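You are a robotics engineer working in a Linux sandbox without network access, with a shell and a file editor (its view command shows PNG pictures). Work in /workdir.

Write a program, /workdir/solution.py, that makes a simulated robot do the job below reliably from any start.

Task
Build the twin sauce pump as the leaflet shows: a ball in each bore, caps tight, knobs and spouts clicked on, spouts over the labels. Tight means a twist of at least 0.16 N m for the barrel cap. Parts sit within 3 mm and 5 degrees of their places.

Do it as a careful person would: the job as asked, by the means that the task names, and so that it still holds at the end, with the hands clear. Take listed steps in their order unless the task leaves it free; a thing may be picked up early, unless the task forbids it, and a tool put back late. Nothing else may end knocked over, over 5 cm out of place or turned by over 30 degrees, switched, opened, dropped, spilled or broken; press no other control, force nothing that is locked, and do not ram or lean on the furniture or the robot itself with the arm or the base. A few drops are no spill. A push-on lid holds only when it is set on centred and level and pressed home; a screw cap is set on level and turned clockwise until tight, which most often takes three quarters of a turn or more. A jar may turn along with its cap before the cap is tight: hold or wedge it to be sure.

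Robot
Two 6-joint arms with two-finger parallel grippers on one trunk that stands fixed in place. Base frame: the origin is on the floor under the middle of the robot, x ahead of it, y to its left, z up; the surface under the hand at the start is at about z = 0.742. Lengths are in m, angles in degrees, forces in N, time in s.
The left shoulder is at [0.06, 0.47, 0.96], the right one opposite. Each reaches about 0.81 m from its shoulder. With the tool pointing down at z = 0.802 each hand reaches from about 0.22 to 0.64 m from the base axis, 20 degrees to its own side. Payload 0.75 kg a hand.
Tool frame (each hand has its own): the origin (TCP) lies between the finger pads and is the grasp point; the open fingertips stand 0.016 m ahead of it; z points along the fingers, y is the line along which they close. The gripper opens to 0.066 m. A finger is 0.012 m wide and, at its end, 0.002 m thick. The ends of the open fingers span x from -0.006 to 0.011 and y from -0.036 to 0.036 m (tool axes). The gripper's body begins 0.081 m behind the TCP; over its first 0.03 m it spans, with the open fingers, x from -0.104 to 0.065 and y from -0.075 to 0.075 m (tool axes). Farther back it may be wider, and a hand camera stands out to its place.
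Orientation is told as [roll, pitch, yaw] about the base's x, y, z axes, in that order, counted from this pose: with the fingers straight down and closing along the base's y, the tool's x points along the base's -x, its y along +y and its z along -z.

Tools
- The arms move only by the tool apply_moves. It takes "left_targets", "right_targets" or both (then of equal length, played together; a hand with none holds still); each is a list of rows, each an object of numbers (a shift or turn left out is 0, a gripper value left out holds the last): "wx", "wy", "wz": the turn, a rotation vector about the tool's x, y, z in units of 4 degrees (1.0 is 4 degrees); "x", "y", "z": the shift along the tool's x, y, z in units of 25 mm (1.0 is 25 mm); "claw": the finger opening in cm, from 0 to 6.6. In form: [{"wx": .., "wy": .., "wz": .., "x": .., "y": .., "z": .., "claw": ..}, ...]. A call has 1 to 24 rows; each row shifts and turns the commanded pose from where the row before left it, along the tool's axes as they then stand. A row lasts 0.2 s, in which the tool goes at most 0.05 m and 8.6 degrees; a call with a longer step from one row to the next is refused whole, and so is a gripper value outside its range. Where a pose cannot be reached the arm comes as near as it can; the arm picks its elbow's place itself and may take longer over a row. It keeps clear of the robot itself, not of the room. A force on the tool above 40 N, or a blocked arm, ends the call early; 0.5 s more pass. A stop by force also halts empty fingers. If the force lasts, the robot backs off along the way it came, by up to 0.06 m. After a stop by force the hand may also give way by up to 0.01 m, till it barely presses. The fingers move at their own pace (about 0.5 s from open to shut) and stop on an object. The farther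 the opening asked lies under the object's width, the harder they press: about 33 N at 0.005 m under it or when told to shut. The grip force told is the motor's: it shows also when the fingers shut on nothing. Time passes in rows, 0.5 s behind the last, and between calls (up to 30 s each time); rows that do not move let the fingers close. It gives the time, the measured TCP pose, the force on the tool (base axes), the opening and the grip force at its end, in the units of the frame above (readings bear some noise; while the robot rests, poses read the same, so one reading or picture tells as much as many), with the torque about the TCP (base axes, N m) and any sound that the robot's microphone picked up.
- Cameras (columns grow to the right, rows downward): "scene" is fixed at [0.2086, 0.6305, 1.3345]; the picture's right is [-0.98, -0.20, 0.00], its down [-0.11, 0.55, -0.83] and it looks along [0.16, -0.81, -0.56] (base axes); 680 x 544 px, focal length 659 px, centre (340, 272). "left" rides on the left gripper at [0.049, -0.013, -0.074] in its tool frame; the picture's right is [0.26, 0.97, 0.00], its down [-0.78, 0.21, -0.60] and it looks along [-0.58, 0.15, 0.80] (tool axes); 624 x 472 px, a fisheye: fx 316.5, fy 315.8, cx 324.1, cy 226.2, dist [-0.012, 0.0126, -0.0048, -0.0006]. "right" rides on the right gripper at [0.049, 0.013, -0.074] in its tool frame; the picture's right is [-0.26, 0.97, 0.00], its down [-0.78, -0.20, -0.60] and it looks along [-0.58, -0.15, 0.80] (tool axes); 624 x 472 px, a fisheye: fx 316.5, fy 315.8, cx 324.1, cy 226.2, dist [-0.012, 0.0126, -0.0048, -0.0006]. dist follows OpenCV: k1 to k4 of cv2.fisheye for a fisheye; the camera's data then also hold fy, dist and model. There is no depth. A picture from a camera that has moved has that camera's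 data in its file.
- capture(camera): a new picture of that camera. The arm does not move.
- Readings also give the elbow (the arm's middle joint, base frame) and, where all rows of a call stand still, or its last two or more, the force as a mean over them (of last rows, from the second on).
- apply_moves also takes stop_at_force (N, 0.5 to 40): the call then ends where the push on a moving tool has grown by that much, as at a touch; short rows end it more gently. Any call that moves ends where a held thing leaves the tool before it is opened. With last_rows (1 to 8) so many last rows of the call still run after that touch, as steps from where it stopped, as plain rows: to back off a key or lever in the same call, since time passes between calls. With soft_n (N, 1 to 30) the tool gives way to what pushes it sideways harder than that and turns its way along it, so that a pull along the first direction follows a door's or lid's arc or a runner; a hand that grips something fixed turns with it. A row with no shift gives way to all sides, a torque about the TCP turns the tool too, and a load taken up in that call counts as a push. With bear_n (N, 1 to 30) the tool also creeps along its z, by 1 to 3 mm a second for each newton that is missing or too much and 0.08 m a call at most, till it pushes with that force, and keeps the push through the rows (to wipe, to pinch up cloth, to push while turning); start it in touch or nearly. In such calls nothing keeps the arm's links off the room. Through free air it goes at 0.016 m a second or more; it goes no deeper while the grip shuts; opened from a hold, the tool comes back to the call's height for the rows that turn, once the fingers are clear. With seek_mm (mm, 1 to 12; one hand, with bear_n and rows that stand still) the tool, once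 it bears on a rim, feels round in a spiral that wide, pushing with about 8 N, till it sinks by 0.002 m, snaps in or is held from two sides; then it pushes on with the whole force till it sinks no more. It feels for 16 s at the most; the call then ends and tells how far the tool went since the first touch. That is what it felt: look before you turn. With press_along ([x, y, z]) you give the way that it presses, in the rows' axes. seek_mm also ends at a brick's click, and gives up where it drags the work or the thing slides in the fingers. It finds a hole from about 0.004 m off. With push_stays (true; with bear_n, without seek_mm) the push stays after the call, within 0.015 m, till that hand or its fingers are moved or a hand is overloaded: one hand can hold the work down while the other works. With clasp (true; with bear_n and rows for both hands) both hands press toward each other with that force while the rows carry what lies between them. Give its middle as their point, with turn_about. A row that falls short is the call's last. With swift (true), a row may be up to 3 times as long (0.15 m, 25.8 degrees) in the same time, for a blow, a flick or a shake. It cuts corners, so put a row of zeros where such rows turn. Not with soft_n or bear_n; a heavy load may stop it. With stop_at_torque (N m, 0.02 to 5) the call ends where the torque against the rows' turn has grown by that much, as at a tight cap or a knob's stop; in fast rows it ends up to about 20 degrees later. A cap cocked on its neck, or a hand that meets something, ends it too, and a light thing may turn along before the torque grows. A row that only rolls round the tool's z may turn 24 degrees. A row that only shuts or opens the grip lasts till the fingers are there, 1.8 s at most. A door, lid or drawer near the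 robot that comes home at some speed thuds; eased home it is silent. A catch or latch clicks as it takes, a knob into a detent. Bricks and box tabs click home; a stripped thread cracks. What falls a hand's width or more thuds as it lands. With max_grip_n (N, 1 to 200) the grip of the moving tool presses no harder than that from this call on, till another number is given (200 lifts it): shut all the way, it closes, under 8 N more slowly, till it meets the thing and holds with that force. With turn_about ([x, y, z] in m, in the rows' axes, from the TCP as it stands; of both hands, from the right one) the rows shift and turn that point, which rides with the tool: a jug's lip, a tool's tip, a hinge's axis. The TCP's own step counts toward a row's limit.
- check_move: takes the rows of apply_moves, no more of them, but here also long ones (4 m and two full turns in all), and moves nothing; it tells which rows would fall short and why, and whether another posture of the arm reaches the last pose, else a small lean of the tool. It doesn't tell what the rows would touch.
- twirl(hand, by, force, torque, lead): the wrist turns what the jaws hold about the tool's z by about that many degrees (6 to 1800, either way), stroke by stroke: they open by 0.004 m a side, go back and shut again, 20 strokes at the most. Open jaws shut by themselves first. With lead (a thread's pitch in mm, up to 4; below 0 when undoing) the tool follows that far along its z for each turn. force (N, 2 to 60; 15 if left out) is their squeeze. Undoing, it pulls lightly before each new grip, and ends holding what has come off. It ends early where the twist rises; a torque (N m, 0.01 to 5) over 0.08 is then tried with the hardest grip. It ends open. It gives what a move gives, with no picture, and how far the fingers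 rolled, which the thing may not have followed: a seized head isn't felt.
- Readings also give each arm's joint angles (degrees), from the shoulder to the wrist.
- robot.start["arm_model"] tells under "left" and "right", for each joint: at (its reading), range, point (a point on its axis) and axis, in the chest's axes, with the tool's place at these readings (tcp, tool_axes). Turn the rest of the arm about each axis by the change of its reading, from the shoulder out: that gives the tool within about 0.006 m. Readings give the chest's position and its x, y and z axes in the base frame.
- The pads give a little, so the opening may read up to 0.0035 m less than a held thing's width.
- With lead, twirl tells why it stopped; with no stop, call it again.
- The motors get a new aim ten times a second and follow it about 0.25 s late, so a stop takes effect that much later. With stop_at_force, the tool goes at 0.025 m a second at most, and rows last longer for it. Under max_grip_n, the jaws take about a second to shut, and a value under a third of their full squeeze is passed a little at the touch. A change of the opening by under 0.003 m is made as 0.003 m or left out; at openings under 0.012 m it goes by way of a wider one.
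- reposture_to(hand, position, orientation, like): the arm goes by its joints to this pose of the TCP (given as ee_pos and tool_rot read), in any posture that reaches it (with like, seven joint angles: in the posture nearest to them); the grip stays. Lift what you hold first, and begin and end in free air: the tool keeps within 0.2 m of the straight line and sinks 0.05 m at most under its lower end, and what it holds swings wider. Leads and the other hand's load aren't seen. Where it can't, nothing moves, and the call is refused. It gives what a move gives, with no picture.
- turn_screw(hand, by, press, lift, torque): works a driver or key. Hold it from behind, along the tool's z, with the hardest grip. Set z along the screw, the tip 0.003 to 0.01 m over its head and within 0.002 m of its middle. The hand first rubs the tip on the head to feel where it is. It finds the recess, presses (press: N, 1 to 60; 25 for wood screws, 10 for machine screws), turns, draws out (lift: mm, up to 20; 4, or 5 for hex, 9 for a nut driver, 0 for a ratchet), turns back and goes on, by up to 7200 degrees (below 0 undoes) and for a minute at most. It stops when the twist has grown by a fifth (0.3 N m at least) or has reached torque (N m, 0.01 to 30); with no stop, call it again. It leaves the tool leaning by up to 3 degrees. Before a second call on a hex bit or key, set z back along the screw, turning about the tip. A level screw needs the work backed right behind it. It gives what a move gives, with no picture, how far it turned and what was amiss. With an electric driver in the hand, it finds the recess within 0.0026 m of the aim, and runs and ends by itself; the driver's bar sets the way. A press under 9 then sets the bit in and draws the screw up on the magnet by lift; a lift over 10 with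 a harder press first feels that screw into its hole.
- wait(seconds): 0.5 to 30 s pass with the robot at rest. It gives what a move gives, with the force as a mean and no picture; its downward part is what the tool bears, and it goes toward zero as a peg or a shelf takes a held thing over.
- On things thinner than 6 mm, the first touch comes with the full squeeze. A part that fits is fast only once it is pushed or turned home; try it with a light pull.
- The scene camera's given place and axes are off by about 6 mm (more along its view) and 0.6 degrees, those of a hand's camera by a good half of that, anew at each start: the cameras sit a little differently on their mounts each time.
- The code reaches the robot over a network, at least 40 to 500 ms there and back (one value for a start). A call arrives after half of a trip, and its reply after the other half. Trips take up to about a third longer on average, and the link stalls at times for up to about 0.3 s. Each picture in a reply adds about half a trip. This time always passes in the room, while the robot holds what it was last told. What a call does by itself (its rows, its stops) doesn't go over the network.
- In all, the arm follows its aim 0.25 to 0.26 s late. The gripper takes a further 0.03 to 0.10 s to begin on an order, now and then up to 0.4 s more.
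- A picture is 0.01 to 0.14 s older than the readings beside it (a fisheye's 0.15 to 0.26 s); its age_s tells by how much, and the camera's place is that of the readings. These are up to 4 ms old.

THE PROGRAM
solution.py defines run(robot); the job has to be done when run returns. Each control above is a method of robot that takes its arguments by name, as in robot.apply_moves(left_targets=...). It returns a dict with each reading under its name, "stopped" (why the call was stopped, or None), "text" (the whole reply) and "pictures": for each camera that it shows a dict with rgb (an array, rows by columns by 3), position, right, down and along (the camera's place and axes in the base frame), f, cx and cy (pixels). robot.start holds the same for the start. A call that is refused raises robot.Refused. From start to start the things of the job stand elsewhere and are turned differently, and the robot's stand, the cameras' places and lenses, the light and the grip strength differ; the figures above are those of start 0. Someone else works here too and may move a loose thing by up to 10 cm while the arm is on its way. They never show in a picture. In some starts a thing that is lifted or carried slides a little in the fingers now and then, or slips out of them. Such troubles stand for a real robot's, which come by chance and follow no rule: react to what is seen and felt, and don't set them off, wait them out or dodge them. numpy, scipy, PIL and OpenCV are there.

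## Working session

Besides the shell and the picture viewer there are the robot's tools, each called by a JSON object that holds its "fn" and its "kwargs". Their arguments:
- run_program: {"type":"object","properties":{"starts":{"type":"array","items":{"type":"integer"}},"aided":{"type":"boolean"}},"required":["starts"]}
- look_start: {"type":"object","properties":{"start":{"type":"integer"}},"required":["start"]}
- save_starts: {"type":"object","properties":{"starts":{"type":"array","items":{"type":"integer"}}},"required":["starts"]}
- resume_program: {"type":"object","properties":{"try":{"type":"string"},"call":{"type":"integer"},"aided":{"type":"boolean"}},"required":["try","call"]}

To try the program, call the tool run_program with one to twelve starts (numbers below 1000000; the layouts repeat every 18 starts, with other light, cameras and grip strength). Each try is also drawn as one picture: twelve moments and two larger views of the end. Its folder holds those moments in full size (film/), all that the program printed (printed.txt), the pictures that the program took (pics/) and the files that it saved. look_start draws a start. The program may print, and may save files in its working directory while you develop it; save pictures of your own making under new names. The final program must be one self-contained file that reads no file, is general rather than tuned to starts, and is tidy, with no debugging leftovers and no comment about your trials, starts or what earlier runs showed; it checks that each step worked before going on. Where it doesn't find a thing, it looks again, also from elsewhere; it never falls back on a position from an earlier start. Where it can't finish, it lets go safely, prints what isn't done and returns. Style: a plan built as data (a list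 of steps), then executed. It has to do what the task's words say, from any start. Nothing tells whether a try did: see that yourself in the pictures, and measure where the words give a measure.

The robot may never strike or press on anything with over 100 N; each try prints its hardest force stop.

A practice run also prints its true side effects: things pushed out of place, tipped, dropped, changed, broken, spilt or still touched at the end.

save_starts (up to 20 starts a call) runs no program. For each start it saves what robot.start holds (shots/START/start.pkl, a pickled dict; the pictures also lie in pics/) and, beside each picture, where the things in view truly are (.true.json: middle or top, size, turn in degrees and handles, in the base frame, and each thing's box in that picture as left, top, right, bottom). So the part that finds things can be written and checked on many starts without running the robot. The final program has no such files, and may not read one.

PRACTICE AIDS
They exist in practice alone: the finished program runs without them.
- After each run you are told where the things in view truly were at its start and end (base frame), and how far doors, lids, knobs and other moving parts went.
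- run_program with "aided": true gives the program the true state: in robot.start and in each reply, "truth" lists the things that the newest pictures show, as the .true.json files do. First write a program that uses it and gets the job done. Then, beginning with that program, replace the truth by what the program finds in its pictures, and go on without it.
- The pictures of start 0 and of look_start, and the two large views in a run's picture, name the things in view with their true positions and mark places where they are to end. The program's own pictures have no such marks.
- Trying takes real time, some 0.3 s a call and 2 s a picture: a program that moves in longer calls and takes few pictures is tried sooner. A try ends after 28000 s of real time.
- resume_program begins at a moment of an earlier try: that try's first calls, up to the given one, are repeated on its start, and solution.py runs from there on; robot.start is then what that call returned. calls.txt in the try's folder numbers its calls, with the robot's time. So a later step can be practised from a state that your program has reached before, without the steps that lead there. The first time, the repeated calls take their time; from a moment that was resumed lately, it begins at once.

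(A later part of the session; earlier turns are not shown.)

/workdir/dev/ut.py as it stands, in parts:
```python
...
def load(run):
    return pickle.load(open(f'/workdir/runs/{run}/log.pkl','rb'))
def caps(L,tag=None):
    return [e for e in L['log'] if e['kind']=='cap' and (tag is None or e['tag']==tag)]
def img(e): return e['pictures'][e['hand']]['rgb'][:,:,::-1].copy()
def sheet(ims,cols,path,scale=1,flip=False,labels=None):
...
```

```bash
cd /workdir && cat src/a_geometry.py src/b_shapes.py src/c_models.py
```

```text
"""Builds the twin sauce pump with two soft arms and their hand cameras.

All work is planned in the station frame: its origin lies on the mat under the middle of the pump's
plate, x points from the labels to the barrels and y to the ketchup side. Each arm is calibrated
against the pump by its own camera. Lengths are in m, angles in radians unless they are named.
"""
from dataclasses import dataclass, field

import cv2
import numpy as np
from scipy.optimize import least_squares
from scipy.spatial.transform import Rotation

MM = 0.001
DEG = np.pi / 180
X, Y, Z = np.eye(3)


class Trouble(Exception):
    """A step did not go as planned."""


# ---------------------------------------------------------------------------------------------
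# Poses (4 x 4 matrices)
# ---------------------------------------------------------------------------------------------

def unit(v):
    return v / (np.linalg.norm(v, axis=-1, keepdims=True) + 1e-12)


def turn(vector):
    """The rotation matrix of a rotation vector."""
    return cv2.Rodrigues(np.asarray(vector, float))[0]


def pose(place=(0, 0, 0), axes=np.eye(3)):
    frame = np.eye(4)
    frame[:3, :3], frame[:3, 3] = axes, place
    return frame


def spun(vector):
    return pose(axes=turn(vector))


def inverse(frame):
    return pose(-frame[:3, :3].T @ frame[:3, 3], frame[:3, :3].T)


def placed(frame, points):
    return np.asarray(points, float) @ frame[:3, :3].T + frame[:3, 3]


def nudge(step):
    """The pose of a shift and a rotation vector."""
    return pose(step[:3], turn(step[3:]))


def between(start, end):
    """The step for which start @ nudge(step) is end."""
    change = inverse(start) @ end
    return np.r_[change[:3, 3], Rotation.from_matrix(change[:3, :3]).as_rotvec()]


def raised(frame, height):
    return pose(height * Z) @ frame


def angle(a, b):
    return np.arccos(np.clip(unit(a) @ unit(b), -1, 1))


def wrapped(angles):
    return (angles + np.pi) % (2 * np.pi) - np.pi


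def aligning(a, b):
    """The smallest rotation that takes direction a to direction b."""
    return turn(unit(np.cross(a, b)) * angle(a, b))


def pointing(place, heading, lean=0.0, roll=0.0):
    """A tool pose: fingers down, leaning toward the heading, rolled about their own length."""
    return pose(place, turn(heading * Z) @ turn((np.pi - lean) * Y) @ turn(roll * Z))


# ---------------------------------------------------------------------------------------------
# Shapes
# ---------------------------------------------------------------------------------------------

def along(a, b, spacing):
    count = max(2, int(np.linalg.norm(b - a) / spacing))
    shares = (np.arange(count) + 0.5) / count
    return a + shares[:, None] * (b - a), np.tile(unit(b - a), (count, 1))


def around(centre, axis, radius, spacing):
    u = unit(np.cross(axis, X if abs(axis[0]) < 0.9 else Y))
    v = np.cross(axis, u)
    angles = np.linspace(0, 2 * np.pi, max(12, int(2 * np.pi * radius / spacing)), endpoint=False)
    cos, sin = np.cos(angles)[:, None], np.sin(angles)[:, None]
    return centre + radius * (cos * u + sin * v), cos * v - sin * u


class Shape:
    """The edges and solids of a thing in its own frame, given in mm.

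    rings: level circles (x, y, z, radius); lines: pairs of ends; tubes: solid cylinders (end, end,
    radius); balls: (centre, radius); cores: cylinders that hide what is behind but show no edge.
    """

    def __init__(self, rings=(), lines=(), tubes=(), balls=(), cores=(), spacing=2.0):
        self.spacing = spacing * MM
        self.edges = [around(np.array(ring[:3]) * MM, Z, ring[3] * MM, self.spacing) for ring in rings]
        self.edges += [along(np.array(a) * MM, np.array(b) * MM, self.spacing) for a, b in lines]
        self.tubes = [(np.array(a) * MM, np.array(b) * MM, r * MM) for a, b, r in tubes]
        self.balls = [(np.array(c) * MM, r * MM) for c, r in balls]
        self.solids = self.tubes + [(np.array(a) * MM, np.array(b) * MM, r * MM) for a, b, r in cores]

    def outline(self, eye):
        """Points on the edges seen from the eye, and the edges' directions there."""
        edges = list(self.edges)
        for a, b, radius in self.tubes:
            axis = unit(b - a)
            offset = eye - a - axis * ((eye - a) @ axis)
            cos = radius / np.linalg.norm(offset)
            if cos < 0.95:
                for side in (-1, 1):
                    out = cos * unit(offset) + side * np.sqrt(1 - cos ** 2) * np.cross(axis, unit(offset))
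                    edges.append(along(a + radius * out, b + radius * out, self.spacing))
        for centre, radius in self.balls:
            cos, axis = radius / np.linalg.norm(eye - centre), unit(eye - centre)
            edges.append(around(centre + radius * cos * axis, axis, radius * np.sqrt(1 - cos ** 2), self.spacing))
        points, tangents = (np.vstack(column) for column in zip(*edges))
        seen = ~self.hides(points, eye, -0.5 * MM)
        return points[seen], tangents[seen]

    def hides(self, points, eye, margin):
        """Which of the points lie behind a solid that is grown by the margin."""
        hidden = np.zeros(len(points), bool)
        sight = eye - points
        for a, b, radius in self.solids:
            axis, length = unit(b - a), np.linalg.norm(b - a)
            height, climb = (points - a) @ axis, sight @ axis + 1e-12
            start, run = points - a - height[:, None] * axis, sight - climb[:, None] * axis
            square, mixed = (run ** 2).sum(1) + 1e-12, (start * run).sum(1)
            root = mixed ** 2 - square * ((start ** 2).sum(1) - (radius + margin) ** 2)
            half = np.sqrt(np.maximum(root, 0))
            low, high = (-margin - height) / climb, (length + margin - height) / climb
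            enter = np.maximum(np.maximum((-mixed - half) / square, np.minimum(low, high)), 0)
            leave = np.minimum(np.minimum((-mixed + half) / square, np.maximum(low, high)), 1)
            hidden |= (root > 0) & (leave > enter)
        return hidden


def post(bottom, top, radius, x=0, y=0):
    return (x, y, bottom), (x, y, top), radius


def rectangle(x0, x1, y0, y1, z):
    corners = [(x0, y0, z), (x1, y0, z), (x1, y1, z), (x0, y1, z)]
    return list(zip(corners, corners[1:] + corners[:1]))


TABLE_HEIGHT = 0.742
PLATE_TOP = 5.0
BARREL_X, OUTLET_X, SIDE_Y = 25.0, -21.1, 50.0
BARREL_TOP, OUTLET_TOP = 85.4, 49.2
LABEL = (-54.8, -40.0, 15.9, 84.1, 5.7)


def pump_shape():
    rings, tubes, cores = [], [], []
    lines = rectangle(-54.6, 54.6, -89.4, 89.4, PLATE_TOP)
    for side in (-1, 1):
        y = side * SIDE_Y
        lines += rectangle(*LABEL[:2], side * LABEL[2], side * LABEL[3], LABEL[4])
        rings += [(BARREL_X, y, z, r) for z, r in ((PLATE_TOP, 17.8), (BARREL_TOP, 17.3), (BARREL_TOP - 1.7, 12.8))]
        rings += [(OUTLET_X, y, z, r) for z, r in ((PLATE_TOP, 15.4), (OUTLET_TOP - 0.5, 12), (OUTLET_TOP - 0.9, 8.3))]
        tubes += [post(PLATE_TOP, BARREL_TOP - 1.5, 17.8, BARREL_X, y), post(PLATE_TOP, 34, 15.4, OUTLET_X, y),
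                  post(37, OUTLET_TOP - 1, 12, OUTLET_X, y)]
        cores.append(post(33, 38, 12, OUTLET_X, y))
    return Shape(rings, lines, tubes, cores=cores, spacing=3.5)


PUMP = pump_shape()

# The finger on the tool's +y side with the jaws shut: edges that its camera sees sharply, and the
# corners of its tip, shank and root.
FINGER_EDGES = [((5.5, -0.05, 15.65), (-0.5, -0.05, 15.6)), ((-2.3, 0.16, 13.5), (-24.1, 6.24, -46.9)),
                ((0.05, 2.39, -7.2), (-15.8, 6.81, -51.1)), ((8.6, 2.44, 14.1), (15.8, 18.83, -22.3))]
FINGER_TIP = [(-1.6, 0, 15.6), (8.3, 0, 15.6), (-1.6, 1.8, 15.6), (8.3, 1.8, 15.6)]
FINGER_SHANK = [(-17.8, 4.5, -29.5), (19, 4.5, -29.5), (-17.8, 18, -29.5), (17.2, 22.1, -29.5)]
FINGER_ROOT = [(-27, 7, -55), (29, 7, -55), (-27, 27, -55), (29, 28, -55), (25, 27, -40), (25, 5.5, -40),
               (-25, 7, -81), (24, 7, -81), (-25, 28, -81), (24, 28, -81)]
PAD = np.array([3.3, 0, 15.6]) * MM
WIDEST = 66 * MM


def finger(points, opening, side):
    return (np.array(points) * MM + opening / 2 * Y) * [1, side, 1]
```

```bash
cd /workdir && cat src/d_vision.py
```

```text
# ---------------------------------------------------------------------------------------------
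# Pictures and the fitting of shapes to them
# ---------------------------------------------------------------------------------------------

class View:
    """A picture of a hand's fisheye camera, with the camera's pose in the station frame."""

    def __init__(self, picture, tool, mount, opening):
        self.rgb = np.ascontiguousarray(picture["rgb"])
        self.smooth = cv2.GaussianBlur(self.rgb.astype(np.float32) / 255, (0, 0), 0.8)
        self.focal = np.array([picture["f"], picture["fy"]])
        self.centre = np.array([picture["cx"], picture["cy"]])
        self.lens = np.r_[np.asarray(picture["dist"])[::-1], 1]
        self.opening = opening
        self.locate(tool, mount)

    def locate(self, tool, mount):
        self.tool, self.camera = tool, tool @ mount
        self.eye = self.camera[:3, 3]
        clear = np.zeros(self.rgb.shape[:2], np.uint8)
        cv2.circle(clear, tuple(int(c) for c in self.centre), int(0.98 * self.focal[0]), 1, -1)
        for side in (-1, 1):
            for corners in (FINGER_TIP + FINGER_SHANK, FINGER_SHANK + FINGER_ROOT):
                corners = finger(corners, self.opening, side)
                self.paint(clear, placed(tool, corners), 0)
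        self.clear = cv2.erode(clear, np.ones((7, 7)), borderValue=0) > 0

    def paint(self, mask, corners, value):
        """Fills the picture of the convex body with these corners."""
        shares = np.linspace(0, 1, 9)[:, None, None, None]
        pixels = self.project(shares * corners[:, None] + (1 - shares) * corners[None]).reshape(-1, 2)
        cv2.fillConvexPoly(mask, cv2.convexHull(np.round(pixels).astype(np.int32)), value)

    def project(self, points):
        local = (np.asarray(points) - self.eye) @ self.camera[:3, :3]
        radius = np.hypot(local[..., 0], local[..., 1]) + 1e-12
        off_axis = np.minimum(np.arctan2(radius, local[..., 2]), 1.5)
        bent = off_axis * np.polyval(self.lens, off_axis ** 2)
        return local[..., :2] * (bent / radius)[..., None] * self.focal + self.centre

    def rays(self, pixels):
        flat = (np.asarray(pixels, float) - self.centre) / self.focal
        bent = np.linalg.norm(flat, axis=-1, keepdims=True)
        off_axis = bent
        for _ in range(4):
            off_axis = bent / np.polyval(self.lens, off_axis ** 2)
        return np.concatenate([unit(flat) * np.sin(off_axis), np.cos(off_axis)], -1) @ self.camera[:3, :3].T

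    def shows(self, pixels):
        """Which pixels lie in the picture and beside the fingers."""
        height, width = self.clear.shape
        index = np.clip(np.round(pixels).astype(int), 0, [width - 1, height - 1])
        return self.clear[index[..., 1], index[..., 0]]

    def edges(self, pixels, normals, reach):
        """How far along each normal the nearest strong edge lies (pixels), and its strength."""
        steps = np.arange(-reach - 1, reach + 1.01, 0.5)
        line = pixels[:, None] + steps[:, None] * normals[:, None]
        sideways = (normals[:, ::-1] * [-1, 1])[:, None]
        profile = sum(sample(self.smooth, line + shift * sideways) for shift in (-1.5, 0, 1.5)) / 3
        slope = np.linalg.norm(profile[:, 2:] - profile[:, :-2], axis=2)
        slope /= np.sqrt(profile[:, 1:-1].mean(2) + 0.05)
        inner = slope[:, 1:-1]
        peaks = (inner >= slope[:, :-2]) & (inner > slope[:, 2:])
        merit = np.sqrt(inner) * peaks * np.exp(-(steps[2:-2] / reach) ** 2)
        best, rows = merit.argmax(1), np.arange(len(pixels))
        before, top, after = (slope[rows, best + k] for k in range(3))
        offset = steps[best + 2] + 0.25 * (before - after) / np.minimum(before - 2 * top + after, -1e-9)
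        return np.clip(offset, -reach, reach), top * peaks[rows, best]


def sample(image, pixels):
    pixels = pixels.astype(np.float32)
    return cv2.remap(image, pixels[..., 0], pixels[..., 1], cv2.INTER_LINEAR, borderMode=cv2.BORDER_REPLICATE)


@dataclass
class Fit:
    pose: np.ndarray
    firmness: np.ndarray    # the inverse covariance of a step from the pose
    match: float            # the share of the visible outline that lies on an edge
    count: int              # how many points of the outline are visible


def visible_outline(shape, frame, view, others):
    points, tangents = shape.outline(placed(inverse(frame), view.eye))
    world = placed(frame, points)
    seen = view.shows(view.project(world))
    for other, place in others:
        back = inverse(place)
        seen &= ~other.hides(placed(back, world), placed(back, view.eye), 0.7 * MM)
    return points[seen], tangents[seen]


def edge_errors(view, frame, points, tangents, reach):
    """The edges' offsets in pixels, their weights, and the offsets' change with a step of the pose."""
    world = placed(frame, points)
    pixels = view.project(world)
    slopes = np.stack([view.project(world + 1e-5 * axis) - pixels for axis in frame[:3, :3].T], -1) / 1e-5
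    normals = unit(np.einsum("nij,nj->ni", slopes, tangents))[:, ::-1] * [-1, 1]
    offsets, strength = view.edges(pixels, normals, reach)
    pull = np.einsum("ni,nij->nj", normals, slopes)
    return offsets, np.clip((strength - 0.015) / 0.07, 0, 1), np.hstack([pull, np.cross(points, pull)])


def fit_outline(outline, guess, views, spread, reaches):
    """Moves the guess till the outline lies on edges. The spread says how far it is likely off."""
    frame, prior = guess, np.diag(1 / np.asarray(spread) ** 2)
    firmness, match, count = prior, 0.0, 0
    for reach in reaches:
        visible = [(view, *outline(frame, view)) for view in views]
        found = [edge_errors(view, frame, points, tangents, reach) for view, points, tangents in visible if len(points)]
        if not found:
            return Fit(frame, prior, 0.0, 0)
        offsets, trust, slopes = (np.concatenate(column) for column in zip(*found))
        drift, step, scale = between(guess, frame), np.zeros(6), max(reach / 5, 0.45)
        for widen in (3, 2, 1, 1, 1):
            weights = trust / (1 + ((offsets - slopes @ step) / (scale * widen)) ** 2) / (2 * scale) ** 2
            firmness = prior + slopes.T @ (weights[:, None] * slopes)
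            step = np.linalg.solve(firmness, slopes.T @ (weights * offsets) - prior @ drift)
        frame = frame @ nudge(step)
        match, count = np.mean((np.abs(offsets - slopes @ step) < 0.8) & (trust > 0.1)), len(offsets)
    return Fit(frame, firmness, match, count)


def fit_shape(shape, guess, views, spread, reaches=(6, 4, 3, 2), others=()):
    return fit_outline(lambda frame, view: visible_outline(shape, frame, view, others), guess, views, spread, reaches)


def spread_of(shift_mm, turn_degrees):
    return np.r_[np.broadcast_to(shift_mm, 3) * MM, np.broadcast_to(turn_degrees, 3) * DEG]


def fit_fingers(views):
    """Finds the open fingers in views that are posed in the tool frame."""
    edges = [along(*finger(edge, WIDEST, side), 2 * MM) for edge in FINGER_EDGES for side in (-1, 1)]
    outline = tuple(np.vstack(column) for column in zip(*edges))
    fits = [fit_outline(lambda frame, view: outline, pose(np.array(shift) * MM), views, spread_of(5, 0.4),
                        (20, 14, 9, 6, 4, 2, 2))
            for shift in [(0, 0, 0), *(5 * np.eye(3)), *(-5 * np.eye(3))]]
    return max(fits, key=lambda fit: fit.match)


def colours(rgb):
    """Masks of the red and of the yellow pixels."""
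    hue, saturation, value = np.moveaxis(cv2.cvtColor(rgb, cv2.COLOR_RGB2HSV), -1, 0)
    red = ((hue < 9) | (hue > 168)) & (saturation > 85) & (value > 60)
    yellow = (hue > 15) & (hue < 36) & (saturation > 85) & (value > 80)
    return red, yellow


def find_labels(view, centre, span, headings):
    """Searches round the centre for the pump's two labels; gives a merit and the pump's pose."""
    masks = [cv2.morphologyEx(mask.astype(np.uint8), cv2.MORPH_CLOSE, np.ones((5, 5))).astype(np.float32)
             for mask in colours(view.rgb)]
    cell = 2 * MM
    x, y = np.meshgrid(np.arange(-7, 8) * cell, np.arange(-48, 49) * cell, indexing="ij")
    inside = (np.abs(x) < 7.4 * MM) & (np.abs(y) > LABEL[2] * MM) & (np.abs(y) < LABEL[3] * MM)
    patterns = [(np.where(inside, 1, -0.7) * (side * y > 0) / inside.sum() * 2).astype(np.float32) for side in (1, -1)]
    xs, ys = np.arange(-span, span, cell), np.arange(-span - 0.1, span + 0.1, cell)
    grid = np.stack(np.meshgrid(xs, ys, [0], indexing="ij"), -1)[:, :, 0]
    best = (0, None)
    for heading in headings:
        for height in (-12 * MM, 0, 12 * MM):
            plane = pose(centre + height * Z, turn(heading * Z))
            pixels = view.project(placed(plane, grid))
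            red, yellow = (np.maximum(cv2.matchTemplate(sample(mask, pixels) * view.shows(pixels), pattern, cv2.TM_CCORR), 0)
                           for mask, pattern in zip(masks, patterns))
            merit = np.sqrt(red * yellow)
            i, j = np.unravel_index(merit.argmax(), merit.shape)
            if merit[i, j] > best[0]:
                middle = np.array([(LABEL[0] + LABEL[1]) / 2, 0, LABEL[4]]) * MM
                best = (merit[i, j], plane @ pose(grid[i + 7, j + 48] - middle))
    return best
```

```bash
cd /workdir && cat src/e_arm.py; cat build.py
```

```text
# ---------------------------------------------------------------------------------------------
# The arms
# ---------------------------------------------------------------------------------------------

# Joints: waist, shoulder, elbow, forearm roll, wrist pitch, wrist roll.
DEAD_BAND = np.array([0.10, 0.70, 0.42, 0.10, 0.17, 0.12]) * DEG     # how far a moving joint trails
STIFFNESS = np.array([43, 265, 227, 10.4, 37, 10.4])                 # N m per radian
LOWEST_JOINTS = np.array([-150, -60, 22, -110, 12, -165]) * DEG
HIGHEST_JOINTS = np.array([150, 76, 155, 110, 120, 165]) * DEG
# How far joint zeros, the arm's stand and the camera's mount are likely off.
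ERROR_SPREAD = np.r_[np.array([15, 0.7, 0.7, 4, 3, 5]) * DEG, [0.5, 0.5, 0.01], spread_of(4, 0.4)]


class Arm:
    """One arm. 'Read' poses are those of the motors; all others are true poses in the station frame."""

    def __init__(self, robot, name):
        self.robot, self.name = robot, name
        start = robot.start
        model = start["arm_model"][name]
        shoulder, elbow, wrist = (np.array(model["point"][k]) for k in (1, 3, 5))
        self.shoulder = shoulder + start["chest position"]
        self.lengths = [np.linalg.norm(a - b) for a, b in ((shoulder, elbow), (elbow, wrist), (wrist, model["tcp"]))]
        self.errors = np.zeros(15)
        self.errors[8] = -TABLE_HEIGHT
        self.sag = np.zeros(6)          # the middle of each joint's dead band, from its command
        self.note(start)
        self.aim = self.read
        picture = start["pictures"][name]
        axes = Rotation.from_matrix(np.stack([picture[k] for k in ("right", "down", "along")], 1)).as_matrix()
        self.nominal_mount = inverse(self.read) @ pose(picture["position"], axes)

    # Kinematics

    def links(self, joints):
        """The frames of the six joints and of the tool, by the motors."""
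        frames, frame = [], pose(self.shoulder)
        for value, axis, length in zip(joints, (Z, Y, Y, Z, Y, Z), (0, *self.lengths[:2], 0, 0, self.lengths[2])):
            frame = frame @ spun(value * axis)
            frames.append(frame)
            frame = frame @ pose(length * Z)
        return frames + [frame]

    def solve(self, frame):
        """The joint angles of a read pose."""
        upper, fore, hand = self.lengths
        wrist = frame[:3, 3] - hand * frame[:3, 2] - self.shoulder
        waist = np.arctan2(wrist[1], wrist[0])
        elbow = np.arccos(np.clip((wrist @ wrist - upper ** 2 - fore ** 2) / (2 * upper * fore), -1, 1))
        shoulder = angle(Z, wrist) - np.arctan2(fore * np.sin(elbow), upper + fore * np.cos(elbow))
        rest = (turn(waist * Z) @ turn((shoulder + elbow) * Y)).T @ frame[:3, :3]
        return np.array([waist, shoulder, elbow, np.arctan2(rest[1, 2], rest[0, 2]),
                         np.arccos(np.clip(rest[2, 2], -1, 1)), np.arctan2(rest[2, 1], -rest[2, 0])])

    def tool_at(self, joints, errors=None):
        errors = self.errors if errors is None else errors
        return pose(errors[6:9]) @ self.links(joints + errors[:6])[-1]

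    def mount(self, errors=None):
        return nudge((self.errors if errors is None else errors)[9:]) @ self.nominal_mount

    def joints_for(self, tool):
        return wrapped(self.solve(pose(-self.errors[6:9]) @ tool) - self.errors[:6])

    def slack(self, tool):
        """How far the joints stay from their limits at this pose; below 0 it is out of reach."""
        joints = self.joints_for(tool)
        return min((joints - LOWEST_JOINTS).min(), (HIGHEST_JOINTS - joints).min())

    def jacobian(self, point):
        """How a point of the hand shifts and turns with each joint."""
        frames = self.links(self.joints + self.errors[:6])
        axes = np.array([frame[:3, k] for frame, k in zip(frames, (2, 1, 1, 2, 1, 2))])
        arms = point - self.errors[6:9] - np.array([frame[:3, 3] for frame in frames[:6]])
        return np.vstack([np.cross(axes, arms).T, axes.T])

    @property
    def tool(self):
        return self.tool_at(self.joints)

    @property
    def base(self):
        return self.shoulder + self.errors[6:9]

    def heading(self, place):
        """The direction from the shoulder to a place."""
        return np.arctan2(place[1] - self.base[1], place[0] - self.base[0])

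    def calibrate(self, sightings, fingers):
        """Fits the arm's errors to sightings of the pump and to a fit of the fingers."""
        def whiten(fit, floor):
            return np.linalg.cholesky(np.linalg.inv(np.linalg.inv(fit.firmness) + np.diag(floor ** 2))).T

        weights = [whiten(fit, spread_of(0.25, 0.05)) for _, _, fit in sightings]
        finger_weight = whiten(fingers, spread_of(0.15, 0.1))
        expected = np.r_[np.zeros(8), -TABLE_HEIGHT, np.zeros(6)]

        def misfit(errors):
            rows = [(errors - expected) / ERROR_SPREAD, finger_weight @ between(fingers.pose, nudge(-errors[9:]))]
            for (joints, camera, fit), weight in zip(sightings, weights):
                seen = camera @ inverse(self.tool_at(joints, errors) @ self.mount(errors))
                rows.append(weight @ between(fit.pose, seen))
            return np.concatenate(rows)

        result = least_squares(misfit, self.errors, x_scale=ERROR_SPREAD / 10, loss="soft_l1")
        self.errors = result.x
        return np.linalg.norm(result.fun[21:].reshape(-1, 6), axis=1)

    # Talking to the robot

    def note(self, reply):
        axes = Rotation.from_euler("xyz", reply[self.name + "_tool_rot"], degrees=True).as_matrix()
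        self.read = pose(reply[self.name + "_ee_pos"], axes @ np.diag([-1, 1, -1]))
        self.joints = self.solve(self.read)
        self.opening = reply[self.name + "_grip_width"]
        self.reply = reply

    def send(self, path, opening=None, rest=2, **options):
        """Commands a path of joint angles. Tells whether it ran to its end."""
        rows, frame = [], self.aim
        for joints in path:
            goal = self.links(joints)[-1]
            step = between(frame, goal)
            count = int(max(np.linalg.norm(step[:3]) / 0.045, np.linalg.norm(step[3:]) / (8.2 * DEG))) + 1
            for left in range(count, 0, -1):
                step = between(frame, goal) / left
                rows.append(dict(zip(("x", "y", "z", "wx", "wy", "wz"), np.r_[step[:3] / 0.025, step[3:] / (4 * DEG)].tolist())))
                frame = frame @ nudge(step)
        rows += [{"x": 0.0} for _ in range(rest)]
        if opening is not None:
            rows[0]["claw"] = float(np.clip(opening, 0, WIDEST) * 100)
        for first in range(0, len(rows), 24):
            reply = self.robot.apply_moves(**{self.name + "_targets": rows[first:first + 24]}, **options)
            self.note(reply)
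            if reply["stopped"] or "out of reach" in reply["text"]:
                self.aim, self.sag = self.read, np.zeros(6)
                return False
        self.aim = frame
        return True

    def look(self):
        picture = self.robot.capture(camera=self.name)["pictures"][self.name]
        return View(picture, self.tool, self.mount(), self.opening)

    # Moving

    @property
    def lag(self):
        """How far each joint is from its command."""
        return self.solve(self.aim) - self.sag - self.joints

    def follow(self, path, **options):
        """Goes through these joint angles, leading each joint by its dead band."""
        before, lead, commands = self.joints, np.clip(self.lag, -DEAD_BAND, DEAD_BAND), []
        moved = np.zeros(6)
        for joints in path:
            change = joints - before
            moving = np.abs(change) > 0.015 * DEG
            lead = np.where(moving, np.sign(change) * DEAD_BAND, lead)
            if not commands:
                commands.append(before + self.sag + lead)
            commands.append(joints + self.sag + lead)
            moved = np.where(change * moved < 0, 0, moved) + change
            before = joints
        start = self.joints
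        done = self.send(commands, **options)
        self.trailing = (self.lag - lead) * (np.abs(self.joints - start) + np.abs(moved) > 0.1 * DEG)
        return done

    def learn(self, rate=0.7):
        """After a free move: takes what the joints fell short by as their sag."""
        self.sag = self.sag + rate * self.trailing

    def swing(self, goal):
        """Joint angles, one set a row, that lead to a pose with the wrist on a straight line."""
        start, end = self.joints, self.joints_for(goal)
        wrists = [self.links(joints)[4][:3, 3] for joints in (start, end)]
        count = int(max(np.linalg.norm(wrists[1] - wrists[0]) / 0.03, np.abs(end - start).max() / (6 * DEG))) + 1
        path = []
        for share in np.linspace(0, 1, count + 1)[1:]:
            wrist = wrists[0] + share * (wrists[1] - wrists[0])
            path.append(np.r_[self.solve(pose(wrist + self.lengths[2] * Z))[:3], (start + share * (end - start))[3:]])
        return path

    def line(self, goal, pace):
        """Joint angles, one set a row, that lead straight to a pose."""
        start = self.tool
        step = between(start, goal)
        count = int(max(np.linalg.norm(step[:3]) / pace, np.linalg.norm(step[3:]) / (5 * DEG))) + 1
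        return [self.joints_for(start @ nudge(step * k / count)) for k in range(1, count + 1)]

    def travel(self, path, **options):
        if not self.follow(path, **options):
            raise Trouble(f"the {self.name} arm was stopped")
        self.learn()

    def glide(self, goal, pace=15 * MM, **options):
        self.travel(self.line(goal, pace), **options)

    def trim(self, goal, point=PAD, tolerance=0.3 * MM, tries=5):
        """Brings a point of the hand to where the goal has it, by the joints with the least friction."""
        for _ in range(tries):
            here = placed(self.tool, point)
            miss = placed(goal, point) - here
            if np.linalg.norm(miss * [1, 1, 0.3]) < tolerance:
                return
            twist = Rotation.from_matrix(goal[:3, :3] @ self.tool[:3, :3].T).as_rotvec()
            free = [0, 1, 2, 3, 4, 5] if np.linalg.norm(miss) > 2.5 * MM or abs(miss[2]) > tolerance / 0.35 else [0, 3, 4, 5]
            weights = np.r_[1, 1, 0.3, [0.02] * 3]
            change = np.zeros(6)
            change[free] = np.linalg.lstsq(self.jacobian(here)[:, free] * weights[:, None], np.r_[miss, twist] * weights, rcond=None)[0]
            self.travel([self.joints + change])

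    def jaws(self, opening, force=200):
        self.send([], opening=opening, rest=4, max_grip_n=force)

    def press(self, point, force, rows=4, rest=2):
        """Pushes on what the hand touches at a point with this force (N, in the station's axes)."""
        torques = self.jacobian(point)[:3].T @ force
        start = self.solve(self.aim)
        end = self.joints + self.sag + torques / STIFFNESS + DEAD_BAND * np.tanh(torques / STIFFNESS / DEAD_BAND * 2)
        return self.send([start + (end - start) * k / rows for k in range(1, rows + 1)], rest=rest)

import sys,glob
parts=[open(f).read() for f in sorted(glob.glob('/workdir/src/*.py'))]
open('/workdir/dev/sol.py','w').write(''.join(parts))
open('/workdir/solution.py','w').write(''.join(parts+[open('/workdir/dev/'+a).read() for a in sys.argv[1:]]))
```

```bash
cd /workdir && cat dev/base.py dev/ut.py dev/t11.py dev/e2.py; rm -f dev/V.pkl dev/V2.pkl dev/V3.pkl dev/V4.pkl dev/FD.pkl; ls tmp pics; df -h /workdir | tail -1
```

```text
import numpy as np, pickle, cv2
from scipy.spatial.transform import Rotation as Rot
R0=np.diag([-1.,1,-1])
def RR(rpy): return Rot.from_euler('xyz',rpy,degrees=True).as_matrix()@R0
def rotv(v): return Rot.from_rotvec(v).as_matrix()
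SH={'left':np.array([0.06,0.47,0.96]),'right':np.array([0.06,-0.47,0.96])}
class Dev:
    def __init__(s,robot):
        s.r=robot; st=robot.start; s.last=st; s.log=[]
        s.cmd={h:(np.array(st[h+'_ee_pos']),RR(st[h+'_tool_rot'])) for h in('left','right')}
    def pose(s,h): return np.array(s.last[h+'_ee_pos']),RR(s.last[h+'_tool_rot'])
    def rec(s,kind,h,r,**kw):
        d={k:v for k,v in r.items()}
        d.update(kind=kind,hand=h,cmd={k:(v[0].copy(),v[1].copy()) for k,v in s.cmd.items()},**kw)
        s.log.append(d)
    def go(s,h,p,R,claw=None,step=0.03,ang=7,pad=0,**kw):
        p0,Ra=s.cmd[h]; p=np.array(p,float)
        if np.shape(R)==(3,): R=RR(R)
        rv=Rot.from_matrix(Ra.T@R).as_rotvec()
        n=int(max(np.linalg.norm(p-p0)/step,np.degrees(np.linalg.norm(rv))/ang))+1
        rows=[];Rc=Ra
        for i in range(n):
            d=Rc.T@(p-p0)/n/0.025; w=np.degrees(rv)/n/4
            rows.append(dict(x=d[0],y=d[1],z=d[2],wx=w[0],wy=w[1],wz=w[2]))
            if claw is not None: rows[-1]['claw']=claw
            Rc=Rc@rotv(rv/n)
        rows+=[dict(x=0.0)]*pad
        for i in range(0,len(rows),24):
            r=s.r.apply_moves(**{h+'_targets':rows[i:i+24]},**kw)
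            if 'out of reach' in r['text'] or r['stopped']: print('!!',h,p,r['stopped'],[l for l in r['text'].split('\n') if 'reach' in l])
        s.cmd[h]=(p,R); s.last=r; s.rec('move',h,r)
        return r
    def cap(s,cam,tag=''):
        r=s.r.capture(camera=cam); s.rec('cap',cam,r,tag=tag,state={k:v for k,v in s.last.items() if k!='pictures'}); return r
    def save(s): pickle.dump(dict(start=s.r.start,log=s.log),open('log.pkl','wb'))
def outward(h,p,tilt,yaw=None,roll=0):
    d=np.array(p)-SH[h]; az=np.degrees(np.arctan2(d[1],d[0]))
    return RR([0,-tilt,az if yaw is None else yaw])@rotv([0,0,np.radians(roll)])
def reach(h,p,R): return np.linalg.norm(np.array(p)-0.2*R[:,2]-SH[h])
import pickle,numpy as np,cv2
def load(run):
    return pickle.load(open(f'/workdir/runs/{run}/log.pkl','rb'))
def caps(L,tag=None):
    return [e for e in L['log'] if e['kind']=='cap' and (tag is None or e['tag']==tag)]
def img(e): return e['pictures'][e['hand']]['rgb'][:,:,::-1].copy()
def sheet(ims,cols,path,scale=1,flip=False,labels=None):
    out=[]
    for i,im in enumerate(ims):
        im=np.ascontiguousarray(im[::-1,::-1] if flip else im)
        if scale!=1: im=cv2.resize(im,None,fx=scale,fy=scale,interpolation=cv2.INTER_CUBIC if scale>1 else cv2.INTER_AREA)
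        im=im.copy(); cv2.putText(im,str(i if labels is None else labels[i]),(5,18),0,0.55,(0,255,0),2); out.append(im)
    H=max(o.shape[0] for o in out); W=max(o.shape[1] for o in out)
    out=[cv2.copyMakeBorder(o,0,H-o.shape[0],0,W-o.shape[1],cv2.BORDER_CONSTANT) for o in out]
    while len(out)%cols: out.append(out[0]*0)
    cv2.imwrite(path,np.vstack([np.hstack(out[i:i+cols]) for i in range(0,len(out),cols)]))
from scipy.spatial.transform import Rotation as Rot
class Cam:
    def __init__(s,pic,p=None,R=None):
        s.pic=pic; s.p=np.array(pic['position'],float) if p is None else p
        if R is None:
            R=np.stack([pic['right'],pic['down'],pic['along']],1); u,_,vt=np.linalg.svd(R); R=u@vt
        s.R=R; s.f=np.array([pic['f'],pic.get('fy',pic['f'])]); s.c=np.array([pic['cx'],pic['cy']]); s.k=pic.get('dist')
    def moved(s,x):
        return Cam(s.pic,s.p+x[:3],Rot.from_rotvec(x[3:6]).as_matrix()@s.R)
    def proj(s,P):
        q=(np.asarray(P,float)-s.p)@s.R
        if s.k is None: return q[...,:2]/q[...,2:]*s.f+s.c
        r=np.hypot(q[...,0],q[...,1])+1e-12; t=np.arctan2(r,q[...,2]); t2=t*t;k=s.k
        td=t*(1+t2*(k[0]+t2*(k[1]+t2*(k[2]+t2*k[3]))))
        return q[...,:2]*(td/r)[...,None]*s.f+s.c
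    def ray(s,uv):
        m=(np.asarray(uv,float)-s.c)/s.f
        if s.k is None: q=np.concatenate([m,np.ones_like(m[...,:1])],-1)
        else:
            td=np.linalg.norm(m,axis=-1)+1e-12; t=td.copy();k=s.k
            for _ in range(6):
                t2=t*t; t=td/(1+t2*(k[0]+t2*(k[1]+t2*(k[2]+t2*k[3]))))
            q=np.concatenate([m*(np.sin(t)/td)[...,None],np.cos(t)[...,None]],-1)
        d=q@s.R.T; return d/np.linalg.norm(d,axis=-1,keepdims=True)
    def onz(s,uv,z):
        d=s.ray(uv); return s.p+d*((z-s.p[2])/d[...,2])[...,None]
def top(cam,z,xr,yr,res=0.001):
    xs=np.arange(xr[1],xr[0],-res); ys=np.arange(yr[1],yr[0],-res)
    X,Y=np.meshgrid(xs,ys,indexing='ij'); uv=cam.proj(np.stack([X,Y,X*0+z],-1)).astype(np.float32)
    return cv2.remap(cam.pic['rgb'][:,:,::-1].copy(),uv[...,0],uv[...,1],cv2.INTER_CUBIC)
def cam(e): return Cam(e['pictures'][e['hand']])
def grid(im,xr,yr,res,step):
    for x in np.arange(np.ceil(xr[0]/step)*step,xr[1],step):
        r=int(round((xr[1]-x)/res)); cv2.line(im,(0,r),(8,r),(0,255,0),1); cv2.putText(im,'%.2f'%x,(10,r+4),0,0.35,(0,255,0),1)
    for y in np.arange(np.ceil(yr[0]/step)*step,yr[1],step):
        c=int(round((yr[1]-y)/res)); cv2.line(im,(c,im.shape[0]-8),(c,im.shape[0]),(0,255,0),1); cv2.putText(im,'%.2f'%y,(c-14,im.shape[0]-10),0,0.35,(0,255,0),1)
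    return im
R0=np.diag([-1.,1,-1])
def RR(rpy): return Rot.from_euler('xyz',rpy,degrees=True).as_matrix()@R0
def rotv(v): return Rot.from_rotvec(v).as_matrix()
class Kin:
    def __init__(s,st,h):
        m=st['arm_model'][h]; k=[0,1,3,4,5,6]; c=np.array(st['chest position'])
        s.q0=np.radians(m['at'])[k]; s.pt=np.array(m['point'])[k]+c; s.ax=np.array(m['axis'])[k]; s.ax/=np.linalg.norm(s.ax,axis=1)[:,None]
        s.p0=np.array(m['tcp'])+c; u,_,vt=np.linalg.svd(np.array(m['tool_axes']).T); s.R0=u@vt
    def fk(s,q,full=False):
        R=np.eye(3); t=np.zeros(3); A=[];P=[]
        for i in range(6):
            A.append(R@s.ax[i]); P.append(R@s.pt[i]+t)
            Ri=rotv(s.ax[i]*(q[i]-s.q0[i])); t=t+R@(s.pt[i]-Ri@s.pt[i]); R=R@Ri
        p=R@s.p0+t; R=R@s.R0
        if not full: return p,R
        A=np.array(A);P=np.array(P); return p,R,np.vstack([np.cross(A,p-P).T,A.T]),A,P
    def ik(s,p,R,q):
        q=q.copy()
        for _ in range(20):
            p1,R1,J,_,_=s.fk(q,True); e=np.r_[p-p1,Rot.from_matrix(R@R1.T).as_rotvec()]
            q+=np.linalg.solve(J,e)
            if np.abs(e).max()<1e-8: break
        return q
def qread(e,h): return np.radians(e[h+'_joint angles'])[[0,1,3,4,5,6]]
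def pose(e,h): return np.array(e[h+'_ee_pos']),RR(e[h+'_tool_rot'])
def sideview(c,base,rr,zr,res=0.0001,axis=np.array([0,0,1.]),tick=0.005):
    d=c.p-base; d=d-axis*(d@axis); d/=np.linalg.norm(d); u=np.cross(axis,d)
    Z,U=np.meshgrid(np.arange(zr[1],zr[0],-res),np.arange(-rr,rr,res),indexing='ij')
    uv=c.proj(base+U[...,None]*u+Z[...,None]*axis).astype(np.float32)
    im=cv2.remap(c.pic['rgb'][:,:,::-1].copy(),uv[...,0],uv[...,1],cv2.INTER_CUBIC)
    for z in np.arange(np.ceil(zr[0]/tick)*tick,zr[1],tick):
        for x in np.arange(-np.floor(rr/tick)*tick,rr,tick):
            cv2.circle(im,(int(round((x+rr)/res)),int(round((zr[1]-z)/res))),1,(0,255,0),-1)
        cv2.putText(im,'%d'%round(z*1000),(0,int((zr[1]-z)/res)+4),0,0.35,(0,255,0),1)
    return im
from sol import *
import ut,time
np.set_printoptions(precision=2,suppress=True,linewidth=200)
class FR: pass
def calib(L,h,C):
    r=FR(); r.start=L['start']; arm=Arm(r,h)
    t=time.time(); F=fit_fingers([View(e['pictures'][h],pose(),arm.nominal_mount,WIDEST) for e in C[:3]])
    arm.errors[9:]=between(F.pose,pose()); print('fingers',F.match,arm.errors[9:]/spread_of(1,1),time.time()-t)
    S=[]
    for e in C:
        arm.note(e['state']); v=View(e['pictures'][h],arm.tool,arm.mount(),WIDEST); t=time.time()
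        if len(S)<2:
            m,g=find_labels(v,np.array([0.4,0,0.005]) if not S else np.array([-0.047,0,0.005]),0.2 if not S else 0.04,np.arange(-12,13,2)*DEG)
            if m<0.3: print('no labels',m); continue
        else: g=pose();m=0
        f=fit_shape(PUMP,g,[v],spread_of(20,6),(10,8,6,4,3,2,2))
        if f.match>0.6: S.append((arm.joints,v.camera,f)); res=arm.calibrate(S,F)
        print(round(m,2),round(f.match,2),f.count,between(pose(),f.pose)/spread_of(1,1),round(time.time()-t,2))
    print(res,arm.errors/np.r_[[DEG]*6,[MM]*6,[DEG]*3]); return arm,v
if __name__=='__main__':
    L=ut.load('005_start2')
    for h in('left','right'): arm,v=calib(L,h,[e for e in ut.caps(L,'pump') if e['hand']==h][:10])
    ims=[]
    for e in [e for e in ut.caps(L,'finger') if e['hand']==h][::4]:
        arm.note(e['state']); v=View(e['pictures'][h],arm.tool,arm.mount(),arm.opening); im=(255*(ut.img(e)/255.)**0.6).astype(np.uint8); im[~v.clear,1]+=50; ims.append(im)
    ut.sheet(ims,3,'../tmp/a.png')
def run(robot):
    d=Dev(robot); rng=np.random.default_rng(int(abs(robot.start['left_ee_pos'][1])*1e4))
    pl=np.array([t['centre'] for t in robot.start['truth'] if t['name']=='plunger']); m=pl.mean(0)
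    if len(pl)<2: m=pl[0]-[0,0.245*np.sign(pl[0][1]),0]
    pump=np.array([m[0]-0.125,m[1],0.76])
    park={'left':[0.27,0.40,1.02],'right':[0.27,-0.40,1.02]}
    for h,o in (('right','left'),('left','right')):
        sg=1 if h=='left' else -1
        d.go(o,park[o],[0,0,0])
        d.go(h,[0.36,sg*0.2,1.0],[0,0,0])
        for claw in (6.6,4.5,3,1.5,0):
            for k,(p,r) in enumerate((([0.46,sg*0.16,1.02],[0,-25,-sg*10]),([0.3,sg*0.3,1.0],[0,0,sg*70]))):
                d.go(h,p,r,claw=claw,pad=3); d.cap(h,'finger')
        d.go(h,[0.36,sg*0.2,1.0],[0,0,0],claw=6.6)
        n=0
        while n<22:
            p=pump+[rng.uniform(-0.16,0.06),rng.uniform(-0.14,0.14),rng.uniform(0.11,0.22)]
            tilt=rng.uniform(-5,45); roll=rng.uniform(-100,100)
            R=outward(h,p,tilt,roll=roll)
            if reach(h,p,R)>0.585 or p[0]<0.27: continue
            c=p+R@[0.049,-sg*0.013,-0.074]; v=pump-c; v/=np.linalg.norm(v)
            if v@(R@[-0.38,sg*0.1,0.92])<0.93: continue
            body=np.array([[x,y,z] for x in(-0.11,0.07) for y in (-0.075,0.075) for z in(-0.08,-0.12)])@R.T+p
            if body[:,2].min()<0.90 or body[:,0].max()>m[0]+0.05: continue
            d.go(h,p,R,pad=3); d.cap(h,'pump'); n+=1
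        # friction
        p=pump+[-0.03,sg*0.08,0.15]; R=outward(h,p,15)
        if reach(h,p,R)>0.57: R=outward(h,p,30)
        d.go(h,p,R,pad=2)
        for ax in range(3):
            e=np.eye(3)[ax]
            for k in list(range(1,8))+list(range(6,-8,-1))+list(range(-6,1)):
                d.go(h,p+e*0.003*k,R); d.log[-1]['tag']='fr%d'%ax
        for k in range(40):
            s=[0.001,0.003,0.01,0.02][k%4]
            d.go(h,d.cmd[h][0]*0.8+0.2*p+rng.normal(0,s,3)*0.7,R@rotv(rng.normal(0,s*2,3))); d.log[-1]['tag']='frr'
            if k%5==0:
                r=robot.wait(seconds=1.0); d.last=r; d.rec('wait',h,r,tag='frw')
    d.save()
pics:

tmp:
a.png
b.png
sheet_left_0.png
sheet_left_1.png
sheet_right_0.png
sheet_right_1.png
sheet_scene_0.png
sheet_scene_1.png
/dev/vda        252G  1.8G   80G   3% /
```

View /workdir/start0/pics/000_scene.png

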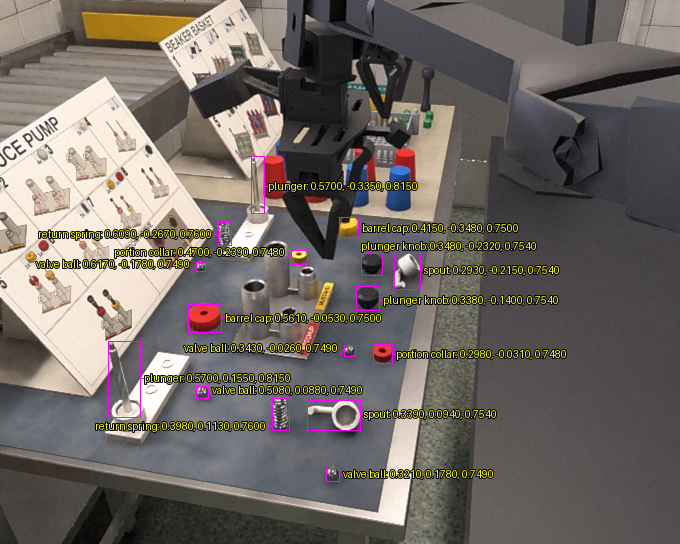

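```bash
cd /workdir/dev && cat > v1.py <<'E'
import ut,cv2,numpy as np
L=ut.load('004_start0')
from collections import Counter
print(Counter((e['tag'],e['hand']) for e in ut.caps(L)))
C=ut.caps(L,'spout')
ut.sheet([ut.img(e) for e in C[:12]],4,'../tmp/a.png',scale=0.8)
for t in L['start'].get('truth',[]): print(t)
E
python3 v1.py; cat e1.py; ls ../runs/003_start0/pics | head -40
```

```text
Counter({('spout', 'right'): 11, ('pump', 'right'): 8, ('leaf', 'right'): 6, ('pl', 'right'): 3, ('', 'scene'): 1})
{'name': 'valve ball', 'centre': [0.321, 0.178, 0.749], 'size': [0.015, 0.015, 0.015], 'yaw': -19.0, 'tilt': 0, 'foot_top_z': [0.742, 0.757]}
{'name': 'valve ball', 'centre': [0.617, -0.178, 0.749], 'size': [0.015, 0.015, 0.015], 'yaw': 89.0, 'tilt': 0, 'foot_top_z': [0.742, 0.757]}
{'name': 'plunger', 'centre': [0.57, 0.155, 0.815], 'size': [0.025, 0.025, 0.122], 'yaw': 90.0, 'tilt': 0, 'foot_top_z': [0.754, 0.876]}
{'name': 'return spring', 'centre': [0.398, 0.113, 0.76], 'size': [0.018, 0.018, 0.036], 'yaw': 58.0, 'tilt': 0, 'foot_top_z': [0.742, 0.778]}
{'name': 'portion collar', 'centre': [0.298, -0.031, 0.748], 'size': [0.025, 0.024, 0.012], 'yaw': 19.0, 'tilt': 0, 'foot_top_z': [0.742, 0.754]}
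{'name': 'valve ball', 'centre': [0.508, 0.088, 0.749], 'size': [0.015, 0.015, 0.015], 'yaw': 154.0, 'tilt': 0, 'foot_top_z': [0.742, 0.757]}
{'name': 'valve ball', 'centre': [0.343, -0.026, 0.749], 'size': [0.015, 0.015, 0.015], 'yaw': 22.0, 'tilt': 0, 'foot_top_z': [0.742, 0.757]}
{'name': 'plunger', 'centre': [0.57, -0.335, 0.815], 'size': [0.025, 0.025, 0.122], 'yaw': 90.0, 'tilt': 0, 'foot_top_z': [0.754, 0.876]}
{'name': 'return spring', 'centre': [0.609, -0.267, 0.76], 'size': [0.018, 0.018, 0.036], 'yaw': 130.0, 'tilt': 0, 'foot_top_z': [0.742, 0.778]}
{'name': 'portion collar', 'centre': [0.47, -0.239, 0.748], 'size': [0.025, 0.024, 0.012], 'yaw': 120.0, 'tilt': 0, 'foot_top_z': [0.742, 0.754]}
{'name': 'barrel cap', 'centre': [0.561, -0.053, 0.75], 'size': [0.046, 0.046, 0.017], 'yaw': 80.0, 'tilt': 0, 'foot_top_z': [0.742, 0.759]}
{'name': 'plunger knob', 'centre': [0.338, -0.14, 0.754], 'size': [0.034, 0.034, 0.025], 'yaw': -64.0, 'tilt': 0, 'foot_top_z': [0.742, 0.767]}
{'name': 'spout', 'centre': [0.339, 0.094, 0.754], 'size': [0.032, 0.062, 0.043], 'yaw': -85.0, 'tilt': 129, 'foot_top_z': [0.726, 0.783]}
{'name': 'barrel cap', 'centre': [0.415, -0.348, 0.75], 'size': [0.046, 0.046, 0.017], 'yaw': -5.0, 'tilt': 0, 'foot_top_z': [0.742, 0.759]}
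{'name': 'plunger knob', 'centre': [0.348, -0.232, 0.754], 'size': [0.034, 0.034, 0.025], 'yaw': 13.0, 'tilt': 0, 'foot_top_z': [0.742, 0.767]}
{'name': 'spout', 'centre': [0.293, -0.215, 0.754], 'size': [0.032, 0.062, 0.043], 'yaw': 5.0, 'tilt': 129, 'foot_top_z': [0.726, 0.783]}
def run(robot):
    d=Dev(robot)
    def shot(h,p,R,tag=''):
        if np.shape(R)==(3,): R=RR(R)
        if reach(h,p,R)>0.595: print('skip',p,reach(h,p,R)); return
        d.go(h,p,R,pad=2); d.cap(h,tag)
    d.go('left',[0.30,0.33,1.0],[0,0,0])
    d.go('right',[0.42,-0.2,1.0],[0,-20,10])
    # leaflet
    shot('right',[0.60,-0.17,1.0],[0,-45,15],'leaf')
    shot('right',[0.68,-0.19,0.95],[0,-35,15],'leaf')
    shot('right',[0.67,-0.10,0.96],[0,-45,25],'leaf')
    shot('right',[0.64,-0.03,0.96],[0,-50,35],'leaf')
    shot('right',[0.62,-0.06,0.88],[0,-40,35],'leaf')
    shot('right',[0.62,-0.16,0.86],[0,-25,15],'leaf')
    # pump
    shot('right',[0.45,-0.15,0.9],[0,0,0],'pump')
    for p,r in [([0.45,-0.13,0.86],[0,0,0]),([0.44,-0.09,0.86],[0,0,0]),([0.46,-0.11,0.86],[0,0,50]),([0.47,-0.12,0.86],[0,0,95]),([0.46,-0.11,0.88],[0,25,50]),
                ([0.42,-0.13,0.86],[0,-30,30]),([0.39,-0.11,0.82],[0,-30,0]),([0.42,-0.10,0.88],[0,0,-40])]:
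        shot('right',p,r,'pump')
    # spout at (0.293,-0.215)
    d.go('right',[0.30,-0.22,0.9],[0,0,0])
    for yaw in [-80,-40,0,40,80,120,160]:
        shot('right',[0.293,-0.215,0.81],[0,0,yaw],'spout')
    for yaw in [120,60,0,-60]:
        shot('right',[0.293,-0.215,0.82],[0,25,yaw],'spout')
    d.go('right',[0.35,-0.22,0.92],[0,0,0])
    shot('right',[0.54,-0.32,0.93],[0,0,0],'pl')
    shot('right',[0.53,-0.30,0.86],[0,-40,0],'pl')
    shot('right',[0.53,-0.30,0.82],[0,-20,0],'pl')
    d.go('right',[0.35,-0.3,1.0],[0,0,0])
    d.cap('scene')
    d.save()
000_left.json
000_left.png
000_right.json
000_right.png
000_scene.json
000_scene.png
003_right.json
003_right.png
006_right.json
006_right.png
008_right.json
008_right.png
010_right.json
010_right.png
013_right.json
013_right.png
016_right.json
016_right.png
020_right.json
020_right.png
022_scene.json
022_scene.png
```

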